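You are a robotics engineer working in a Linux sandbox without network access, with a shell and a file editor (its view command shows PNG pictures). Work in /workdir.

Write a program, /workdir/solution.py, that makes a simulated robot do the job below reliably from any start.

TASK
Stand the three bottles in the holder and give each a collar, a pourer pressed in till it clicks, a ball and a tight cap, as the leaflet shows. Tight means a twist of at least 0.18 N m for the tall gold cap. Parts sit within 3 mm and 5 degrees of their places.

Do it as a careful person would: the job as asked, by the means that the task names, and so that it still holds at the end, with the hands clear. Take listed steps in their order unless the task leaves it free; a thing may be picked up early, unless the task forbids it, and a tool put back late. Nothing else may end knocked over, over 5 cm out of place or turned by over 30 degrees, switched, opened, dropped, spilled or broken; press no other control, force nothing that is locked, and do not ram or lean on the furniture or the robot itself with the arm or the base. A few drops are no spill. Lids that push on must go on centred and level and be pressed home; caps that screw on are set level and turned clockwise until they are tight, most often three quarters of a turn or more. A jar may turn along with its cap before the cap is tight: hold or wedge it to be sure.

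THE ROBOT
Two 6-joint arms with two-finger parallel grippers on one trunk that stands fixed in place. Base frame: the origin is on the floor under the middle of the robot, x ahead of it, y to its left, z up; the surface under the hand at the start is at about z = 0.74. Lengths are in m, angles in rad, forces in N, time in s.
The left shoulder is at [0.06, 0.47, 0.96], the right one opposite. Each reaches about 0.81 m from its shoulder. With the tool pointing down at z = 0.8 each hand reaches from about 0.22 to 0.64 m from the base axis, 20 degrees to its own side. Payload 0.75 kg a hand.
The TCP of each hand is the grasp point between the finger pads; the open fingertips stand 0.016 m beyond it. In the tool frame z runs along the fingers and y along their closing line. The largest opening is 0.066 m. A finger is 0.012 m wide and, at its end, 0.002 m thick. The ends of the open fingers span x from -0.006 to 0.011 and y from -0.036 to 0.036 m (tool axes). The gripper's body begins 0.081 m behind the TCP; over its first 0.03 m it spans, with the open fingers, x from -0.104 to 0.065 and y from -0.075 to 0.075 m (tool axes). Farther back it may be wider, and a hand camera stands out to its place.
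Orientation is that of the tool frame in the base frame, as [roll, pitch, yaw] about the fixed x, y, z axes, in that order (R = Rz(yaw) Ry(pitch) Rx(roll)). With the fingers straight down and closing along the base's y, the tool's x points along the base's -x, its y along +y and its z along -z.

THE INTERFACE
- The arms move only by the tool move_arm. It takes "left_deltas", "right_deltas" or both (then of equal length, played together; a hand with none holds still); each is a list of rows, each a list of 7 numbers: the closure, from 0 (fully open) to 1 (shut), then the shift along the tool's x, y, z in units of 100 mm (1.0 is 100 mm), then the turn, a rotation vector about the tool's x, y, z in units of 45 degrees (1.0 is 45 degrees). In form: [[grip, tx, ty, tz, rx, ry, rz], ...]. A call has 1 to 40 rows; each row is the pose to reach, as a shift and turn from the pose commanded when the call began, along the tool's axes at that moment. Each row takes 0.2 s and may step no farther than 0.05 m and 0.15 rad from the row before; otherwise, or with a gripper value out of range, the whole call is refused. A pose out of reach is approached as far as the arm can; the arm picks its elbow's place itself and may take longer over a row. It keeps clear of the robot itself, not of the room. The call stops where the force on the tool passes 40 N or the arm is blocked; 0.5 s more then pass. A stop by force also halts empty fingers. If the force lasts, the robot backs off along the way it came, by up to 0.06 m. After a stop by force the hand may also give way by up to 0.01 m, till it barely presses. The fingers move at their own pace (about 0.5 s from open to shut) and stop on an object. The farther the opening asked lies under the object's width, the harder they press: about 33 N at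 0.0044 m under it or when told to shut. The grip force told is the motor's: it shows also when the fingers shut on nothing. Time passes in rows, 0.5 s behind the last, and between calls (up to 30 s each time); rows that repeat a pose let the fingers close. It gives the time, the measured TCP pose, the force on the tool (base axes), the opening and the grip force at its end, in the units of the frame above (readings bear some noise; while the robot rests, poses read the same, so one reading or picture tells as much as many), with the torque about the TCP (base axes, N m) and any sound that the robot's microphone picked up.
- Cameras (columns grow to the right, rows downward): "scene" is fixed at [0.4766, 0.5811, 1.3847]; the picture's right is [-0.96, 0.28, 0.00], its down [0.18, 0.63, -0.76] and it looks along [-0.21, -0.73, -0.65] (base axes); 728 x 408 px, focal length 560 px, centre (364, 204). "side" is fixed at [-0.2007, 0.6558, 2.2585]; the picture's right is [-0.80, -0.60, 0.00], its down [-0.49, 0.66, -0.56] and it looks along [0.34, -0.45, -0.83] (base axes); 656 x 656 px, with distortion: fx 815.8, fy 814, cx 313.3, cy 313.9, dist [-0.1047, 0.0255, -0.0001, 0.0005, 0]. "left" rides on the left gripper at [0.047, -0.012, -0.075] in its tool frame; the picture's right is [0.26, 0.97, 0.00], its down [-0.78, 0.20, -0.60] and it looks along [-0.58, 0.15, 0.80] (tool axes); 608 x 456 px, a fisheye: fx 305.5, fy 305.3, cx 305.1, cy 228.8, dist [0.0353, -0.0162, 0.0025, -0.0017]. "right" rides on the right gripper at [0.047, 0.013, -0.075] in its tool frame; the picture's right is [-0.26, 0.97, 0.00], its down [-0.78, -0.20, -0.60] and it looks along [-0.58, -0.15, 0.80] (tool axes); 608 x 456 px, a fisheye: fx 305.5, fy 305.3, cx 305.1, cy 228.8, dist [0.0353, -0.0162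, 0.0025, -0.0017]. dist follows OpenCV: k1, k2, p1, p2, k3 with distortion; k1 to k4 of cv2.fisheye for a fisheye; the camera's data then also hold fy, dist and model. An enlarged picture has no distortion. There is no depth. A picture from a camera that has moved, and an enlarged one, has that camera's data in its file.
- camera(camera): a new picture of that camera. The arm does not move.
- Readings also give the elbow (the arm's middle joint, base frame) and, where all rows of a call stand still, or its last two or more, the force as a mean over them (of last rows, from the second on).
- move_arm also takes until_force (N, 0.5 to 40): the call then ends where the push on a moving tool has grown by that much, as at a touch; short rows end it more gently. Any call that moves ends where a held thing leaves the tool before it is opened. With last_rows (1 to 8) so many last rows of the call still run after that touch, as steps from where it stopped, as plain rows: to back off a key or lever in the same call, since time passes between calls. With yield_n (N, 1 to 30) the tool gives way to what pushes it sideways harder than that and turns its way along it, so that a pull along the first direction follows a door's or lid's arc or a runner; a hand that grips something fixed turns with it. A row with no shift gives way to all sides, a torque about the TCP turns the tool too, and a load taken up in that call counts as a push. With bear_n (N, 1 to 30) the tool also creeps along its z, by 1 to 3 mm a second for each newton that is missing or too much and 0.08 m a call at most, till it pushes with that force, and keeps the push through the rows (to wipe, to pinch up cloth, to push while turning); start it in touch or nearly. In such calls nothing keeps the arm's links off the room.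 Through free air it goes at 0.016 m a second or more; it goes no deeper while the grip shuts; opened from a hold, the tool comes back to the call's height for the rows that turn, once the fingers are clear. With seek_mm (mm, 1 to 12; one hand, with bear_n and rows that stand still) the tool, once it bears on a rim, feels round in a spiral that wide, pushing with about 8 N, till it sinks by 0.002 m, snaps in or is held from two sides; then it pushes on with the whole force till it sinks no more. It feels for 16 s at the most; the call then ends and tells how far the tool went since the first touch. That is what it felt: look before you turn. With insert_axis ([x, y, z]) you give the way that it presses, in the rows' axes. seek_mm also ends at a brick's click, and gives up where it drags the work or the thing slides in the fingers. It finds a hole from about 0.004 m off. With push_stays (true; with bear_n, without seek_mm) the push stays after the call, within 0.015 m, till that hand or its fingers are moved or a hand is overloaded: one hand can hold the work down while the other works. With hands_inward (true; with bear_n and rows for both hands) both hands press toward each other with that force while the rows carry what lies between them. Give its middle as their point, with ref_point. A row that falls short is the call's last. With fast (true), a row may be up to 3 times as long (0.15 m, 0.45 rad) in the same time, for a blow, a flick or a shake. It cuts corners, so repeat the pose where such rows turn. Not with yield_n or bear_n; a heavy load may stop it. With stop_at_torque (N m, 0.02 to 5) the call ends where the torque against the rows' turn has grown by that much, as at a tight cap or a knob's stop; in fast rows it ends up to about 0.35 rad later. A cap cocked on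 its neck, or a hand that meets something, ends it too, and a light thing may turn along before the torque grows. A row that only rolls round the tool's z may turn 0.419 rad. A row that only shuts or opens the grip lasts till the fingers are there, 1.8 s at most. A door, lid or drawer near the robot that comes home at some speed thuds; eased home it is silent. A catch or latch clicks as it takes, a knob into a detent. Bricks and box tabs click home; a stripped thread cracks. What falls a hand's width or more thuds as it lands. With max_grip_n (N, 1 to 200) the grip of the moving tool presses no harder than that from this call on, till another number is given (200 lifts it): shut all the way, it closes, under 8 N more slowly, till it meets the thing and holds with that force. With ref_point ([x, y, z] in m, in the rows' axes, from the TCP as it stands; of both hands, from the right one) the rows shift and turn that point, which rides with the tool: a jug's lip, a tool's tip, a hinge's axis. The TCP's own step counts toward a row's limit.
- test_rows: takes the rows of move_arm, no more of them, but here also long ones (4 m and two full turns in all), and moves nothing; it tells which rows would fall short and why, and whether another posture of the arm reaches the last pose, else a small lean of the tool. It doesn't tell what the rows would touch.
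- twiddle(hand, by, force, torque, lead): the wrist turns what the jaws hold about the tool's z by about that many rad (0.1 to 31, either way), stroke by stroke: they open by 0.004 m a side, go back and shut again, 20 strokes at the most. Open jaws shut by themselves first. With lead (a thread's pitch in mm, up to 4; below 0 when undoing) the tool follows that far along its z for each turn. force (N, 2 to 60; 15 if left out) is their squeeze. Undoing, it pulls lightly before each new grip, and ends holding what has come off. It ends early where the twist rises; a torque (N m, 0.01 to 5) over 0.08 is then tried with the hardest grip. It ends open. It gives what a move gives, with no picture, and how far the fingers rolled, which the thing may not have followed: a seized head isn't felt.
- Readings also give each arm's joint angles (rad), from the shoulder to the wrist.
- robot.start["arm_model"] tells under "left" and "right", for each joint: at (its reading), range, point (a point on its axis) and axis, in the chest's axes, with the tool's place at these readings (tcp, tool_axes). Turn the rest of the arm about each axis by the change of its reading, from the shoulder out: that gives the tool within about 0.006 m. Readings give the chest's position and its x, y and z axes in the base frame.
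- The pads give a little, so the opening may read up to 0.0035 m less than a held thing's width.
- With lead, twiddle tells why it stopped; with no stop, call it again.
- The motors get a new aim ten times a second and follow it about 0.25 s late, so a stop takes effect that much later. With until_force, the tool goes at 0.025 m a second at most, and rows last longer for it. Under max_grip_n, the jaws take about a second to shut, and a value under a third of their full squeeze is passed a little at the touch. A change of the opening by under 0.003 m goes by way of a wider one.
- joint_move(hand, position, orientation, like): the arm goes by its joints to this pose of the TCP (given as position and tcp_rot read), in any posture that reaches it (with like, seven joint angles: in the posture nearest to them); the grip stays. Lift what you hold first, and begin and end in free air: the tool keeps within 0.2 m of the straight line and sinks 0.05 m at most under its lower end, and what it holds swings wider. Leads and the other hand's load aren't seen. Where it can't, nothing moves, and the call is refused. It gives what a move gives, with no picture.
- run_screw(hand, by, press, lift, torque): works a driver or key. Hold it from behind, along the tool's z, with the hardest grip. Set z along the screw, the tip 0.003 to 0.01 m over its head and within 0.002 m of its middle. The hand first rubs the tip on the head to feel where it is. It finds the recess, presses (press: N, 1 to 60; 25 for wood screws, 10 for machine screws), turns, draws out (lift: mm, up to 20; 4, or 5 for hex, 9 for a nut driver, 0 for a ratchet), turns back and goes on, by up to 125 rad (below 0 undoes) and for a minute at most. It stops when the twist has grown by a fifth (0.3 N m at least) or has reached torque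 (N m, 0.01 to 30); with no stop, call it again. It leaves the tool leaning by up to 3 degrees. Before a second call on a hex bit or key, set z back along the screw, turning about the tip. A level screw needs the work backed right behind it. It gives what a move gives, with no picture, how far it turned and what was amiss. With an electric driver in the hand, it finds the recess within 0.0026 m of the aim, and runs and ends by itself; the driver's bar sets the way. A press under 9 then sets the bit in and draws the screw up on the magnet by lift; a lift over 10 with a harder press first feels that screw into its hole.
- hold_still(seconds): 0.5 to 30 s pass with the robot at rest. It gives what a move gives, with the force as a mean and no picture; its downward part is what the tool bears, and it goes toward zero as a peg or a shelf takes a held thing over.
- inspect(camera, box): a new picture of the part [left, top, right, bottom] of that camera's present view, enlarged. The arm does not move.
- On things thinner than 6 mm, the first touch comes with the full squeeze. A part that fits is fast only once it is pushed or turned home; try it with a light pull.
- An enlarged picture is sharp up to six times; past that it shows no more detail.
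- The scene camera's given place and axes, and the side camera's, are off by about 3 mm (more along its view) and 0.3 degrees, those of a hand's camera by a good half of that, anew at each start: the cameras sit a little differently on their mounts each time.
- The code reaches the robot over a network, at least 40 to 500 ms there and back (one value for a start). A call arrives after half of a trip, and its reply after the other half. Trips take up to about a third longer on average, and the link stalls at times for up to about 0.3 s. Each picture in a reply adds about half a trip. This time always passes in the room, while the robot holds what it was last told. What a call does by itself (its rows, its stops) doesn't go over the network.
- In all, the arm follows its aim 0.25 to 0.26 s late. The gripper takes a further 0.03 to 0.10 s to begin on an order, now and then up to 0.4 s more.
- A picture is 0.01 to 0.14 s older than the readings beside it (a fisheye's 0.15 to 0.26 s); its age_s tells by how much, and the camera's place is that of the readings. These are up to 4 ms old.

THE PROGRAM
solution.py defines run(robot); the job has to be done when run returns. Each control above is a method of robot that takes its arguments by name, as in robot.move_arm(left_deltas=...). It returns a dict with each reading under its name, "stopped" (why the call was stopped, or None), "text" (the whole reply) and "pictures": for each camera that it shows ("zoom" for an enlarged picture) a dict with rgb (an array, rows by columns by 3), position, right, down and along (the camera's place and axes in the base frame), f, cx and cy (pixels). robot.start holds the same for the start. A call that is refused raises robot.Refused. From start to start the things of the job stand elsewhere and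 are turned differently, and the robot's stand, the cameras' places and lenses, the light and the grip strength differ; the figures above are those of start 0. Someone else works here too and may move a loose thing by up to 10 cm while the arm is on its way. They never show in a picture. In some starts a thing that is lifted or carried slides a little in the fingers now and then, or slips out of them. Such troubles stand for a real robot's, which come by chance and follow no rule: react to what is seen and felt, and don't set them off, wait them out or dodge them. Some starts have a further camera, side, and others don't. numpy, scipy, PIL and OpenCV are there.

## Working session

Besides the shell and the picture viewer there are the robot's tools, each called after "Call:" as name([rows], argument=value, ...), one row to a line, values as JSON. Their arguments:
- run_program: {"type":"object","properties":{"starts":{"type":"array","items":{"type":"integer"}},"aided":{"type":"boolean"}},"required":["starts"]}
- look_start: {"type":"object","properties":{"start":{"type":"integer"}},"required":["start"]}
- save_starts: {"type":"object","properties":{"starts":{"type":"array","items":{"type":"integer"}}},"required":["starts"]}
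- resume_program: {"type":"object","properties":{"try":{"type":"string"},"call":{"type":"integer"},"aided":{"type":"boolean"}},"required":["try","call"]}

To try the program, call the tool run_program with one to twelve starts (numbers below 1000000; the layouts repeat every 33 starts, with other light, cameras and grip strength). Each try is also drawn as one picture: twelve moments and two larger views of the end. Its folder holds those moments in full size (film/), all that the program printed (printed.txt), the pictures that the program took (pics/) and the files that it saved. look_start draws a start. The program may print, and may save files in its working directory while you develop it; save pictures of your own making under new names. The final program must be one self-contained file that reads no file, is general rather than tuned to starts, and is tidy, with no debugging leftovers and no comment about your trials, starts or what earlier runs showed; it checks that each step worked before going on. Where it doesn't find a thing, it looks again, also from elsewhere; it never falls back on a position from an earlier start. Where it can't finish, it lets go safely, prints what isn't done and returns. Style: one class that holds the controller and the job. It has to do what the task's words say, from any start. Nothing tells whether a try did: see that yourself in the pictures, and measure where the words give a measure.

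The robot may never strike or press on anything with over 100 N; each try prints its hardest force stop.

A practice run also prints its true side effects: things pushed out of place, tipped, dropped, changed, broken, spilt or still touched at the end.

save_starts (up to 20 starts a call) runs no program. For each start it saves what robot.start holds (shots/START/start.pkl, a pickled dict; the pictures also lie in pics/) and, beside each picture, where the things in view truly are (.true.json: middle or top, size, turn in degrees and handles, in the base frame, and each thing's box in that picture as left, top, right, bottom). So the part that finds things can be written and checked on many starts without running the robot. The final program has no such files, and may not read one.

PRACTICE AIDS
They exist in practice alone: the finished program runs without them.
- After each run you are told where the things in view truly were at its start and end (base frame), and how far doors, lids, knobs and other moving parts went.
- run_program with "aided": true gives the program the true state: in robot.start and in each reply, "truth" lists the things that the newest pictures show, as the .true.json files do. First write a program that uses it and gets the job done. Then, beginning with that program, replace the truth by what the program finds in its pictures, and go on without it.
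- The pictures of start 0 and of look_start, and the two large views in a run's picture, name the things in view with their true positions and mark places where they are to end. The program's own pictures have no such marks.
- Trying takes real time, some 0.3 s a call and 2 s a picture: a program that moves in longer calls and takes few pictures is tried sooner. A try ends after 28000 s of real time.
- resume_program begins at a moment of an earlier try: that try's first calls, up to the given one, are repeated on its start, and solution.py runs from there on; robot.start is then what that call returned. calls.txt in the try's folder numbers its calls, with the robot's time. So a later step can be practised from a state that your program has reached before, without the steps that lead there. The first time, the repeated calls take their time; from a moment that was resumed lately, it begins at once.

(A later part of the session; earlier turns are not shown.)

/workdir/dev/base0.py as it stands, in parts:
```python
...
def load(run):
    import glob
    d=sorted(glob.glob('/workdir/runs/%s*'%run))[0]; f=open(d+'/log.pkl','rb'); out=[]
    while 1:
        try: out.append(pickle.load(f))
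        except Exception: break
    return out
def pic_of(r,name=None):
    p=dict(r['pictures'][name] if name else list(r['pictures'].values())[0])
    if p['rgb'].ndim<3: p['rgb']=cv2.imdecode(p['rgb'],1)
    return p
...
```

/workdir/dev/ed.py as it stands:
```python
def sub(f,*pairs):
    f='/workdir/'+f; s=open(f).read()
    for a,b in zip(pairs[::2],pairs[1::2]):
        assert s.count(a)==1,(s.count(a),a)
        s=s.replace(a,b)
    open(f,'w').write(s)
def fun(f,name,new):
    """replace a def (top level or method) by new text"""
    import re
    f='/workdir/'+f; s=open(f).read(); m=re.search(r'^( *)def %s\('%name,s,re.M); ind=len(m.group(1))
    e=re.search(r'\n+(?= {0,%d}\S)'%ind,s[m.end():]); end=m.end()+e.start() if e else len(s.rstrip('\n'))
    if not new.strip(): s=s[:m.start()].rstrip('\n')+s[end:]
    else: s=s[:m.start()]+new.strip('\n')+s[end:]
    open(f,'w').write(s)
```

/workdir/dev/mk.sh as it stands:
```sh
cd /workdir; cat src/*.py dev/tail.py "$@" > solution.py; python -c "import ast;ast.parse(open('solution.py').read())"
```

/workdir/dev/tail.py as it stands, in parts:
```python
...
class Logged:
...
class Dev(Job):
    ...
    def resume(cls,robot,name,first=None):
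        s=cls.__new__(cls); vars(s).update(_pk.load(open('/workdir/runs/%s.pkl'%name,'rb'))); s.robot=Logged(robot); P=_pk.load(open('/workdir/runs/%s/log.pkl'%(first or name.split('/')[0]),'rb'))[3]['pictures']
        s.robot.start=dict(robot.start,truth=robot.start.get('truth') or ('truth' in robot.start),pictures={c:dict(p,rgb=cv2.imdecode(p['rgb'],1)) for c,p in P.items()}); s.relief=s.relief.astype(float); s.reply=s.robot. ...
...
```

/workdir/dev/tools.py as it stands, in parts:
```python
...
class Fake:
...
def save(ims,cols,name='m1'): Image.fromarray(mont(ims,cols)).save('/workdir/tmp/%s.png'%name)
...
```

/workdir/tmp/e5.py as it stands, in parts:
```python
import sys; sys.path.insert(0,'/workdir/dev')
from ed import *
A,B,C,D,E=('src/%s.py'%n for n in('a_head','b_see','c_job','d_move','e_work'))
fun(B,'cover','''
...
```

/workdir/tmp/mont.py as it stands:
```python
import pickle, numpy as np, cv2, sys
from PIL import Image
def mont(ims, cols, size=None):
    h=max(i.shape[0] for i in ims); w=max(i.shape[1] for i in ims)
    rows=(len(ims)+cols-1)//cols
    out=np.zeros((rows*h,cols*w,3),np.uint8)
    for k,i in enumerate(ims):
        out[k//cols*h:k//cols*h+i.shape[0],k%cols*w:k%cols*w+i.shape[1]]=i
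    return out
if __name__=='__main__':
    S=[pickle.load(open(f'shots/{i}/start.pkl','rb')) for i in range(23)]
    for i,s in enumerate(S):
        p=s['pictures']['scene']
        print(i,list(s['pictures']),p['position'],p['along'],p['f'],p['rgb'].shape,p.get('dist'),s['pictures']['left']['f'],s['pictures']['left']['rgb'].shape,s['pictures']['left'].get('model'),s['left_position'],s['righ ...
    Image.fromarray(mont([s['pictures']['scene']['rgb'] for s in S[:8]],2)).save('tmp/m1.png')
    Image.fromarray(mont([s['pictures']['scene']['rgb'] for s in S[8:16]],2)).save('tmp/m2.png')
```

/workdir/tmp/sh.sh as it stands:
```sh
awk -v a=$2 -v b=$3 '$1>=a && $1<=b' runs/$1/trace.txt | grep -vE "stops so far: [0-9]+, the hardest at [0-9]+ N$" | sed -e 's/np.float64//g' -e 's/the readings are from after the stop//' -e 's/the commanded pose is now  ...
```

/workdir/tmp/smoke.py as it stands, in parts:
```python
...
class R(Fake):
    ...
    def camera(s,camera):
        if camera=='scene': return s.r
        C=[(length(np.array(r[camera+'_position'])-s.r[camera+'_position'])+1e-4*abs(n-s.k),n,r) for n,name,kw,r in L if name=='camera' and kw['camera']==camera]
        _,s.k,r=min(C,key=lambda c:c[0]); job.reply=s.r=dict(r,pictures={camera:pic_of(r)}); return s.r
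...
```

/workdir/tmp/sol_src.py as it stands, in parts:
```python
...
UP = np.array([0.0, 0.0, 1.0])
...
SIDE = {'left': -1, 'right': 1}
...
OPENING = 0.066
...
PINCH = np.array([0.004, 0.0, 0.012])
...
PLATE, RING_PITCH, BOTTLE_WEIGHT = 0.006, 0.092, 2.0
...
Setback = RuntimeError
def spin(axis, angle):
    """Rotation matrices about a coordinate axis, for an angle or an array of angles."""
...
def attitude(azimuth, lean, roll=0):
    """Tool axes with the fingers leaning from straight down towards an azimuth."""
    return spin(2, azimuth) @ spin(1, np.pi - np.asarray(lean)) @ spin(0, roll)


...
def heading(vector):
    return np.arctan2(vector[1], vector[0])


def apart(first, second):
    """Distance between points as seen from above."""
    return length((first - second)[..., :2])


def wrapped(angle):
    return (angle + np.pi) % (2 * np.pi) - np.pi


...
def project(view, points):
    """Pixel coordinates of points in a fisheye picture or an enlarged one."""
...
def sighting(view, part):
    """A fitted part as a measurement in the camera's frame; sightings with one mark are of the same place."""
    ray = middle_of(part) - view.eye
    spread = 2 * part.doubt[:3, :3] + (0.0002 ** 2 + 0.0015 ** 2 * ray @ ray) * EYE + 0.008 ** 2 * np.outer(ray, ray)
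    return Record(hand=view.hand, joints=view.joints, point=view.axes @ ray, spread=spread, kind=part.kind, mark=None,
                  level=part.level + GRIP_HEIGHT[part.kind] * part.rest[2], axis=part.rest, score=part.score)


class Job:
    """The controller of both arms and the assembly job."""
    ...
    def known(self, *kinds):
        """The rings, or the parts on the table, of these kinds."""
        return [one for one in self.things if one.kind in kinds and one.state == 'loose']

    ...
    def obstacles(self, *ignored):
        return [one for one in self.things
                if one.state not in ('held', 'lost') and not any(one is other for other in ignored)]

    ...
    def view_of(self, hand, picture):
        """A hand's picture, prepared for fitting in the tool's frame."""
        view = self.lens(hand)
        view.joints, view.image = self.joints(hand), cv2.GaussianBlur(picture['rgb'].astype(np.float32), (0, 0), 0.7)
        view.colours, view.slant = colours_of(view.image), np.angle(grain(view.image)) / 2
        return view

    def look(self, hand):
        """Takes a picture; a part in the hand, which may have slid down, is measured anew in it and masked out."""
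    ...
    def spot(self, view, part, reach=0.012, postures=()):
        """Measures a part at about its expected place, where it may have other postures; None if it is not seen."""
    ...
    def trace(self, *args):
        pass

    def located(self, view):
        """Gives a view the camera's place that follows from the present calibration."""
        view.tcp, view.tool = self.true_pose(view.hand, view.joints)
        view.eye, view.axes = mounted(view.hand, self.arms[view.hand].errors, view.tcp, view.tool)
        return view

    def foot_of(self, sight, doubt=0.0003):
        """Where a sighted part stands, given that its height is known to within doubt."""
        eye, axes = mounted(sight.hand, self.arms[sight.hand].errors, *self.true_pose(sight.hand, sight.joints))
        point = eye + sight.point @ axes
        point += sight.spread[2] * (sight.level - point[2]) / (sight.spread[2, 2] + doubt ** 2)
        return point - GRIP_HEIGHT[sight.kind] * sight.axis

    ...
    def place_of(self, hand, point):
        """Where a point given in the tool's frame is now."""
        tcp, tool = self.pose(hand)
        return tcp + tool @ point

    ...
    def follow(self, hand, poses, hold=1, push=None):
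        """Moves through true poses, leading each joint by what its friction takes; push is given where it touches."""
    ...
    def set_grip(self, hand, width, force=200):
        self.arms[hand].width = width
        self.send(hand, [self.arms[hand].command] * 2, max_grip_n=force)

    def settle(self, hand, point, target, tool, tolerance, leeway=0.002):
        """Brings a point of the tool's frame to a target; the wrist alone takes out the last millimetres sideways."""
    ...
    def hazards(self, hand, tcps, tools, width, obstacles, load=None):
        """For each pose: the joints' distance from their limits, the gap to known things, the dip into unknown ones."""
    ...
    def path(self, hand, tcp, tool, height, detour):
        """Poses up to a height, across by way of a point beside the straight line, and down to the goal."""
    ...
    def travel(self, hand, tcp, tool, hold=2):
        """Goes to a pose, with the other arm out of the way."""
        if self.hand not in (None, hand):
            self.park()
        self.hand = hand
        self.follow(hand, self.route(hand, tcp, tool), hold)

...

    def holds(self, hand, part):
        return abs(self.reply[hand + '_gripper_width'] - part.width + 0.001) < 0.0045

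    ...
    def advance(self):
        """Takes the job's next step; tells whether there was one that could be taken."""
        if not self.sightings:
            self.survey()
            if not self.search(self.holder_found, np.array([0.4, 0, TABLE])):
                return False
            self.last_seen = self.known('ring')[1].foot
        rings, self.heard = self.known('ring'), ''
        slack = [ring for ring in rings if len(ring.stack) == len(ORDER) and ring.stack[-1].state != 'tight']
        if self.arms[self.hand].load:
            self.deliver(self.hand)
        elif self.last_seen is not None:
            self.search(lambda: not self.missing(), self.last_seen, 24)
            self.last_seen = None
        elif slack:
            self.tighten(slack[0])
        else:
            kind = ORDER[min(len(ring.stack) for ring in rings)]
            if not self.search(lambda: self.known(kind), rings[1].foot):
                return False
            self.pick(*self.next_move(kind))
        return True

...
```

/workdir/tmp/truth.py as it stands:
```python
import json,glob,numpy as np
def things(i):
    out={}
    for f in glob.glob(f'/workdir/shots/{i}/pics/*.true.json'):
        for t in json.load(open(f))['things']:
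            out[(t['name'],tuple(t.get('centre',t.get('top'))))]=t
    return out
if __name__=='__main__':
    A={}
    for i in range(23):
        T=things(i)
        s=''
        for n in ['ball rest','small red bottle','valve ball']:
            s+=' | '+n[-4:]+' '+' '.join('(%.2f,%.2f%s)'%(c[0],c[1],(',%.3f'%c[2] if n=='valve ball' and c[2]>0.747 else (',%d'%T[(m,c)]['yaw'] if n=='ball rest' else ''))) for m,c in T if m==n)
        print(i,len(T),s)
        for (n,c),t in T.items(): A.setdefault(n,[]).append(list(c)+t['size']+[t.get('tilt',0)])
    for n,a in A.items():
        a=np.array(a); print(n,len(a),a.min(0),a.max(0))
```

View /workdir/tmp/m1.png

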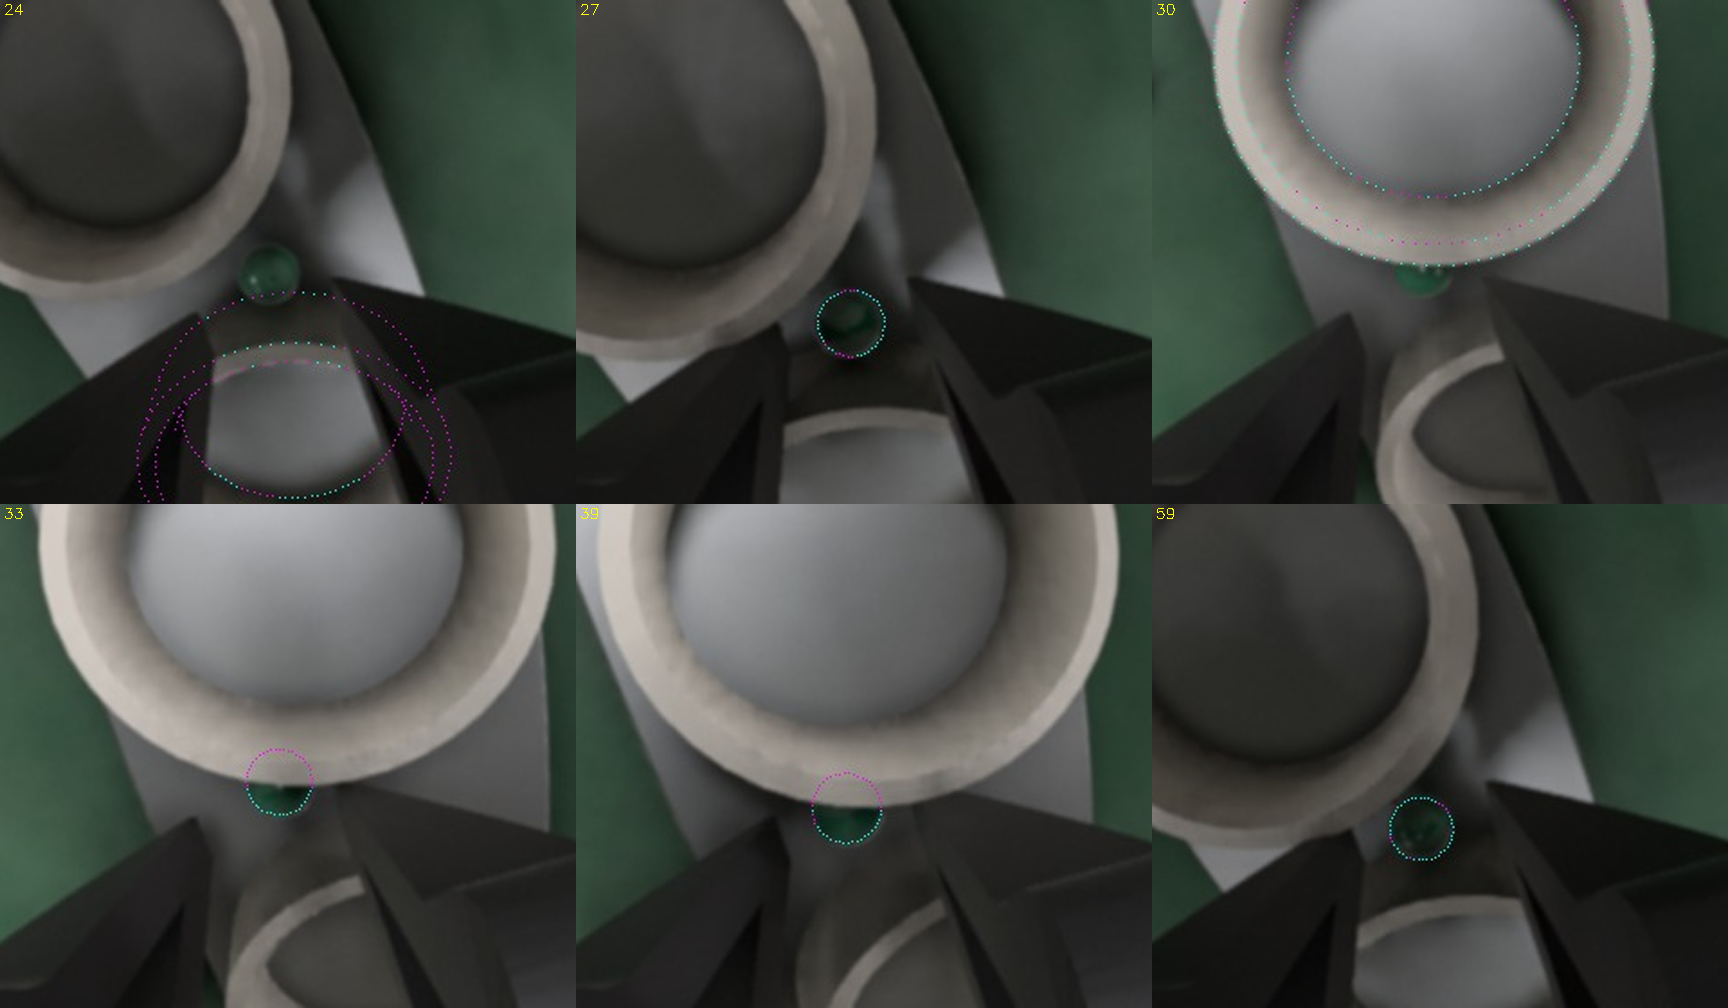

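```bash
cd /workdir; cat > tmp/e6.py <<'E'
import sys; sys.path.insert(0,'/workdir/dev')
from ed import *
A,B,C,D,E=('src/%s.py'%n for n in('a_head','b_see','c_job','d_move','e_work'))
sub(E,"    def holds(self,",'''    def sweep(self, ball, ring, other):
        """Rolls a ball out of the waist between two rings, where no grip fits, with the shut fingertips."""
        waist = heading(other.foot - ring.foot)
        angles = waist + np.sign(wrapped(heading(ball.foot - ring.foot) - waist)) * np.linspace(-0.5, 0.6, 23)
        points, options = spin(2, angles) @ [RING_PITCH / 2, 0, 0.013], []
        for hand, turn, lean in product(SIDE, (-1, 1), (0, 0.15, -0.15)):
            tools = attitude(angles + turn * np.pi / 2, lean)
            slack, gaps, _ = self.hazards(hand, ring.foot + points - tools @ PINCH, tools, 0,
                                          self.obstacles(ball, ring, other))
            options.append((min(slack.min(), 10 * gaps.min(), 0.15) - 0.1 * abs(lean), hand, tools))
        _, hand, tools = max(options, key=lambda option: option[0])
        self.arms[hand].width = OPENING
        self.travel(hand, ring.foot + points[0] + 0.04 * UP - tools[0] @ PINCH, tools[0])
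        view = self.look(hand)
        seen = self.spot(view, ring)
        points += self.foot_of(sighting(view, seen), 0.002) if seen else ring.foot
        self.set_grip(hand, 0.0005)
        for number in (0, 5):
            self.settle(hand, PINCH, points[number], tools[number], 0.001, 0.001)
        self.follow(hand, list(zip(points - tools @ PINCH, tools))[6:])
        self.trace('settle', hand, points[-1] - self.place_of(hand, PINCH))
        ball.state, self.last_seen = 'lost', points[-1]
        raise Setback('a ball had to be rolled out from between the rings')

    def holds(self,''',
"""        if self.arms[self.hand].load:
            self.deliver""","""        caught = [(ball, ring, other) for ball in self.known('ball') for ring, other in permutations(rings, 2)
                  if apart(ball.foot, (ring.foot + other.foot) / 2) < 0.024 and not ring.stack + other.stack
                  and apart(ball.foot, ring.foot) < apart(ball.foot, other.foot)]
        if self.arms[self.hand].load:
            self.deliver""",
"        elif slack:","        elif caught:\n            self.sweep(*caught[0])\n        elif slack:")
E
python tmp/e6.py; cat > dev/exp6.py <<'E'

class X(Dev):
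    def recover(s):
        Dev.recover(s); s.robot.camera(camera=s.hand); print([t['centre'] for t in s.robot.truth if 'valve' in t['name']])
    def pick(s,part,*a):
        if part.kind=='bottle': raise SystemExit
        Dev.pick(s,part,*a)
def run(robot):
    try: (X.resume(robot,'029_start45/state19') if robot.start['time'] else X(Logged(robot))).run()
    except SystemExit: pass
E
sh dev/mk.sh dev/exp6.py; ls runs/029_start45/state*.pkl | head -3;  ls runs/029_start45/state19.pkl
```

```text
runs/029_start45/state106.pkl
runs/029_start45/state113.pkl
runs/029_start45/state120.pkl
runs/029_start45/state19.pkl
```

Call:
run_program(starts=[45], aided=true)

```text
start 45: the program ran to its end; ended at 154 s after 68 calls; force stops 1, the hardest at 40 N; side effects: none; picture: runs/030_start45/film.png
truly, at the start (base frame, m): small red bottle middle [0.275, 0.126, 0.815], turned 104.0 degrees; neck collar middle [0.215, -0.479, 0.746], turned -107.0 degrees; valve ball middle [0.373, -0.058, 0.752], turned 41.0 degrees; small red bottle middle [0.399, 0.151, 0.815], turned 162.0 degrees; neck collar middle [0.301, -0.353, 0.746], turned 22.0 degrees; valve ball middle [0.549, -0.227, 0.746], turned -70.0 degrees; small red bottle middle [0.229, 0.293, 0.815], turned 151.0 degrees; neck collar middle [0.421, -0.408, 0.746], turned 109.0 degrees; valve ball middle [0.428, -0.12, 0.746], turned -153.0 degrees; pourer middle [0.227, -0.142, 0.753], turned 162.0 degrees; tall gold cap middle [0.275, -0.267, 0.759], turned -136.0 degrees; pourer middle [0.569, -0.067, 0.753], turned 81.0 degrees; tall gold cap middle [0.636, -0.384, 0.759], turned 144.0 degrees; pourer middle [0.484, -0.282, 0.753], turned 95.0 degrees; tall gold cap middle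 [0.367, -0.326, 0.759], turned 147.0 degrees; ball rest middle [0.485, -0.13, 0.744], turned -90.0 degrees
truly, at the end (base frame, m): small red bottle middle [0.275, 0.126, 0.815], turned 104.0 degrees; neck collar middle [0.215, -0.479, 0.746], turned -107.0 degrees; valve ball middle [0.554, -0.386, 0.746], turned 40.0 degrees; small red bottle middle [0.399, 0.151, 0.815], turned 162.0 degrees; neck collar middle [0.301, -0.353, 0.746], turned 22.0 degrees; valve ball middle [0.549, -0.227, 0.746], turned -70.0 degrees; small red bottle middle [0.229, 0.293, 0.815], turned 151.0 degrees; neck collar middle [0.421, -0.408, 0.746], turned 109.0 degrees; valve ball middle [0.428, -0.12, 0.746], turned -153.0 degrees; pourer middle [0.227, -0.142, 0.753], turned 162.0 degrees; tall gold cap middle [0.275, -0.267, 0.759], turned -136.0 degrees; pourer middle [0.569, -0.067, 0.753], turned 81.0 degrees; tall gold cap middle [0.636, -0.384, 0.759], turned 144.0 degrees; pourer middle [0.484, -0.282, 0.753], turned 95.0 degrees; tall gold cap middle [0.367, -0.326, 0.759], turned 147.0 degrees; closure carton middle [0.74, -0.55, 0.805], turned -94.0 degrees
Trying again: the right arm was stopped: stopped in row 8 (right hand): the force on the tool passed its limit at 40 N (the readings are from after the stop); the commanded pose is now the measured one.
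[[0.549, -0.227, 0.746], [0.428, -0.12, 0.746]]
Trying again: a ball had to be rolled out from between the rings.
[[0.396, -0.07, 0.752], [0.549, -0.227, 0.746], [0.428, -0.12, 0.746]]
```

```bash
cd /workdir; sh tmp/sh.sh 030_start45 19 56 150 | grep -vE "route|group"; python - <<'E'
import sys; sys.path.insert(0,'/workdir/dev')
from tools import *
for n,name,kw,r in load('030_start45'):
    if name=='camera' and n>19: print(n,[t['centre'] for t in r['truth'] if 'valve' in t['name'] and t['centre'][1]>-.1])
E
```

```text
20 63/83 follow l miss [-7. -1. 3. 3. -2. -1.] .-+.-. F [11.2, 2.8, 5.7] w 0.0659
21 71/90 follow r miss [-0. 11. 0. -1. -4. -4.] .++.-. F [2.6, 3.0, 5.3] w 0.0659
22 71/92 spot ring [ 0.363 -0.101 0.746] d [-0. -0.1 0.4] score 0.70 share 0.89 col 0.92
23 73/93 settle [ -0.3 -0.5 -43.9]
24 74/94 follow r miss [-1. 8. -1. -1. -0. -4.] .++.-. F [1.8, 2.8, 4.7] w 0.0
24 74/94 settle [-0.3 -1.4 -3.9]
25 76/95 follow r miss [-1. 6. -8. -1. 7. -3.] ..+.-. F [2.3, 4.2, 3.7] w 0.0
25 76/95 settle [ 0.6 0. -1. ]
25 76/95 settle [11.3 4.2 -1. ]
26 77/95 follow r miss [-5. 4. -5. 5. 2. -2.] -+-.+- F [-12.3, -15.9, 4.1] w 0.0
26 77/95 settle [ 1.8 -0.7 -0.9]
27 78/97 follow r miss [-0. -4. 8. -5. -9. -3.] ...--+ F [-14.0, -18.1, 6.3] w 0.0
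27 78/97 settle [ 0.7 -0.8 -0.8]
28 80/99 TEXT move_arm stopped in row 8 (right hand): the force on the tool passed its limit at 40 N (); 
28 80/99 SETBACK the right arm was stopped: stopped in row 8 (right hand): the force on the tool passed its limit at 40 N (); 
29 82/100 follow r miss [-0. 16. -1. -2. 13. 2.] .--.+. F [-0.6, -1.0, -7.7] w 0.0
32 85/105 follow r miss [ 1. 4. 1. 2. 5. -4.] .++.-. F [2.7, 2.9, 5.3] w 0.0655
33 85/107 spot ring [ 0.363 -0.101 0.746] d [ 0.1 -0.4 0.3] score 0.70 share 0.89 col 0.96
34 87/108 settle [ -0.7 -1.1 -39.8]
35 88/109 follow r miss [-1. 3. 5. 3. -1. 0.] .++.-. F [2.6, 2.3, 3.8] w 0.0
35 88/109 settle [-1.6 -1.8 -2.7]
36 89/111 follow r miss [-1. 1. 0. -0. 2. 2.] ..+.-. F [3.6, 4.1, 4.3] w 0.0
36 89/111 settle [ 0.1 -1. -0.5]
36 89/111 settle [10.7 3.2 -0.5]
37 91/111 follow r miss [ -3. 6. -11. 2. 10. -2.] -+-.+- F [-10.7, -14.5, 3.6] w 0.0
37 91/111 settle [ 1.5 -0.2 -0.4]
38 92/112 follow r miss [ 4. -4. 6. -2. 0. 5.] ...--+ F [-2.6, -4.9, 3.9] w 0.0
38 92/112 settle [-2.1 -0.2 0.3]
39 93/113 follow r miss [-0. 1. -2. 1. 3. 1.] ...++- F [-8.5, -10.7, 3.0] w 0.0
39 93/113 settle [-0. 0. 0.4]
40 97/116 follow r miss [-1. 0. 0. -5. -3. 2.] -....+ F [-6.3, -6.1, 4.2] w 0.0
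40 97/116 settle [ 1.2 -0.5 -0.4]
40 97/116 SETBACK a ball had to be rolled out from between the rings
41 98/118 follow r miss [-0. -8. 7. 2. -4. 1.] .--.+. F [-0.6, -1.3, -7.7] w 0.0
43 104/125 follow r miss [-0. -2. 10. 3. -5. -4.] .-+.-. F [18.3, 21.6, 5.0] w 0.0659
44 104/128 new ball [ 0.4 -0.071 0.74 ] [0. 0. 1.] 0.5093225510805381
44 104/135 PICK right ball [ 0.4 -0.071 0.74 ] [0. 0. 1.] lean -0.17 az 40 cost 3.7 ball [ 0.512 -0.388 0.74 ] [0. 0. 1.]
45 117/145 follow r miss [-1. 0. 4. 2. -2. -5.] .++.-- F [3.1, 4.3, 4.8] w 0.0251
46 117/147 spot ball [ 0.4 -0.071 0.74 ] d [-0.1 -0.5 2.2] score 0.56 share 1.00 col 1.00
46 117/147 spot ring [ 0.363 -0.101 0.746] d [-0.4 -0.7 0.5] score 0.68 share 0.60 col 0.96
46 117/155 PICK right ball [ 0.401 -0.071 0.74 ] [0. 0. 1.] lean -0.17 az 40 cost 7.9 ball [ 0.554 -0.388 0.74 ] [0. 0. 1.]
47 127/164 follow r miss [ -2. 4. -15. 1. 6. -4.] -+++-- F [5.8, 6.6, 3.6] w 0.0251
48 127/166 spot ball [ 0.401 -0.071 0.74 ] d [-0.7 -0.1 2.4] score 0.56 share 1.00 col 1.00
48 127/166 spot ring [ 0.363 -0.101 0.746] d [-0.6 -0.2 0.6] score 0.65 share 0.63 col 0.95
48 127/166 settle [2.3 1.3 0. ]
49 129/168 follow r miss [ 2. -1. -3. -5. -0. 2.] ...--. F [-4.2, -3.6, 3.3] w 0.0251
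49 129/168 settle [1. 0.9 1.8]
50 131/170 follow r miss [-1. 1. -1. 7. 2. 5.] .+..-. F [-14.9, -16.2, 4.6] w 0.0251
51 131/172 spot ball [ 0.401 -0.071 0.741] d [-0.5 -0.1 2.2] score 0.43 share 0.96 col 0.97
51 131/172 settle [-1.1 0.6 -2.9]
52 132/173 follow r miss [ 0. 5. -0. 4. -3. 4.] ....-. F [-18.9, -23.7, 9.0] w 0.0249
52 132/173 settle [-1.2 0.4 -2.8]
53 134/174 follow r miss [ 1. 3. 5. 4. -7. 4.] ....-. F [-18.0, -21.2, 8.6] w 0.0251
53 134/174 settle [-1.3 0.4 -2.9]
54 135/176 follow r miss [ 1. 3. 5. 4. -7. 4.] ..+.-. F [-14.2, -17.3, 9.4] w 0.0251
54 135/176 settle [-1.3 0.4 -2.8]
55 136/177 follow r miss [ 1. 3. 5. 4. -7. 3.] ..+.-. F [-14.8, -17.5, 10.1] w 0.0249
55 136/177 settle [-1.3 0.4 -2.8]
56 137/178 follow r miss [ 2. 4. 2. -0. -4. 7.] ..+.-. F [10.1, 8.2, 16.6] w 0.0246
22 [[0.373, -0.058, 0.752]]
31 []
33 [[0.373, -0.058, 0.752]]
42 [[0.396, -0.07, 0.752]]
44 [[0.396, -0.07, 0.752]]
46 [[0.396, -0.07, 0.752]]
48 [[0.396, -0.07, 0.752]]
51 [[0.396, -0.07, 0.752]]
60 []
63 []
68 []
```

```bash
cd /workdir; python - <<'E'
import sys; sys.path.insert(0,'/workdir/dev')
from tools import *
run='030_start45'; L=load(run); job=Job(Fake(L)); st=pickle.load(open('/workdir/runs/%s/state44.pkl'%run,'rb'))
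for h in SIDE: job.arms[h].errors=st['arms'][h].errors
D={n:(name,kw,r) for n,name,kw,r in L}; ims=[]; c=[t for t in st['things'] if t.kind=='ring'][1].foot
for n in (44,):
    job.reply=D[n-1][2]; v=job.located(job.view_of('right',pic_of(D[n][2])))
    g=np.stack(np.broadcast_arrays(c[0]+np.arange(-.08,.17,.0004)[:,None],c[1]+np.arange(-.2,.2,.0004),.746),-1)
    im=cv2.remap(v.image,(project(v,g)-.5).astype(np.float32),None,cv2.INTER_CUBIC).clip(0,255).astype(np.uint8); im[::25,::5]=(255,255,0); im[::5,::25]=(255,255,0); ims.append(im)
save(ims,1)
E
```

```text
(no output)
```

```bash
cd /workdir; echo 9; sh tmp/sh.sh 029_start9 0 135 200 | grep -E "PICK|new|SETB|spot bottle" | grep -v "score 0.[012]" | tail -16; echo 15;  sh tmp/sh.sh 029_start15 0 140 200 | grep -E "PICK|new|SETB" | tail -6
```

```text
9
120 244/406 PICK left bottle [0.391 0.177 0.769] [0.5 0.866 0. ] lean 0.87 az 240 cost 16.0 bottle [0.512 0.158 0.74 ] [0. 0. 1.]
122 252/418 spot bottle [0.391 0.177 0.769] d [ 90.3 151.3 -3.7] score 0.31 share 0.64 col 0.88 [-0.491 -0.871 0. ] [0.14 0.09 0.2 ]
122 252/418 SETBACK a bottle has moved
123 255/427 PICK left bottle [0.482 0.331 0.767] [-0.491 -0.871 0. ] lean -0.7 az 240 cost 15.9 bottle [0.428 0.242 0.74 ] [0. 0. 1.]
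125 265/439 spot bottle [0.482 0.331 0.767] d [ -91. -151.9 2.9] score 0.64 share 1.00 col 0.77 [0.501 0.865 0. ] [0.21 0.06 0.64]
125 265/439 SETBACK a bottle has moved
126 267/447 PICK left bottle [0.391 0.179 0.767] [0.501 0.865 0. ] lean 0.7 az 240 cost 16.1 bottle [ 0.26 -0.136 0.74 ] [0. 0. 1.]
128 276/457 spot bottle [0.391 0.179 0.767] d [ 86.1 151.4 3.5] score 0.38 share 0.65 col 0.91 [-0.481 -0.877 0. ] [0.16 0.13 0.25]
128 276/457 SETBACK a bottle has moved
129 279/467 PICK left bottle [0.476 0.329 0.768] [-0.481 -0.877 0. ] lean -0.7 az 240 cost 15.9 bottle [0.428 0.158 0.74 ] [0. 0. 1.]
131 289/480 spot bottle [0.476 0.329 0.768] d [ -85.2 -149.7 1.2] score 0.65 share 1.00 col 0.78 [0.5 0.866 0. ] [0.28 0.09 0.65]
131 289/481 SETBACK a bottle has moved
132 292/490 PICK left bottle [0.391 0.179 0.768] [0.5 0.866 0. ] lean 0.7 az 240 cost 16.1 bottle [ 0.26 -0.136 0.74 ] [0. 0. 1.]
134 301/500 spot bottle [0.391 0.179 0.768] d [ 84.7 149.7 2.3] score 0.38 share 0.66 col 0.91 [-0.479 -0.878 0. ] [0.14 0.12 0.25]
134 301/500 SETBACK a bottle has moved
135 304/508 PICK left bottle [0.475 0.327 0.769] [-0.479 -0.878 0. ] lean -0.7 az 240 cost 15.9 bottle [0.428 0.158 0.74 ] [0. 0. 1.]
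15
74 201/318 SETBACK no grip is found for a bottle
81 243/377 new bottle [0.514 0.134 0.769] [ 0.55 -0.835 0. ] 0.523461750164016
81 243/383 PICK right cap [ 0.476 -0.06 0.74 ] [0. 0. 1.] lean 0.14 az 0 cost 1.7 cap [ 0.428 -0.388 0.74 ] [0. 0. 1.]
98 289/455 SETBACK no grip is found for a bottle
116 382/607 new bottle [0.515 0.134 0.769] [ 0.561 -0.828 0. ] 0.6029673814627199
116 382/614 SETBACK no grip is found for a bottle
```

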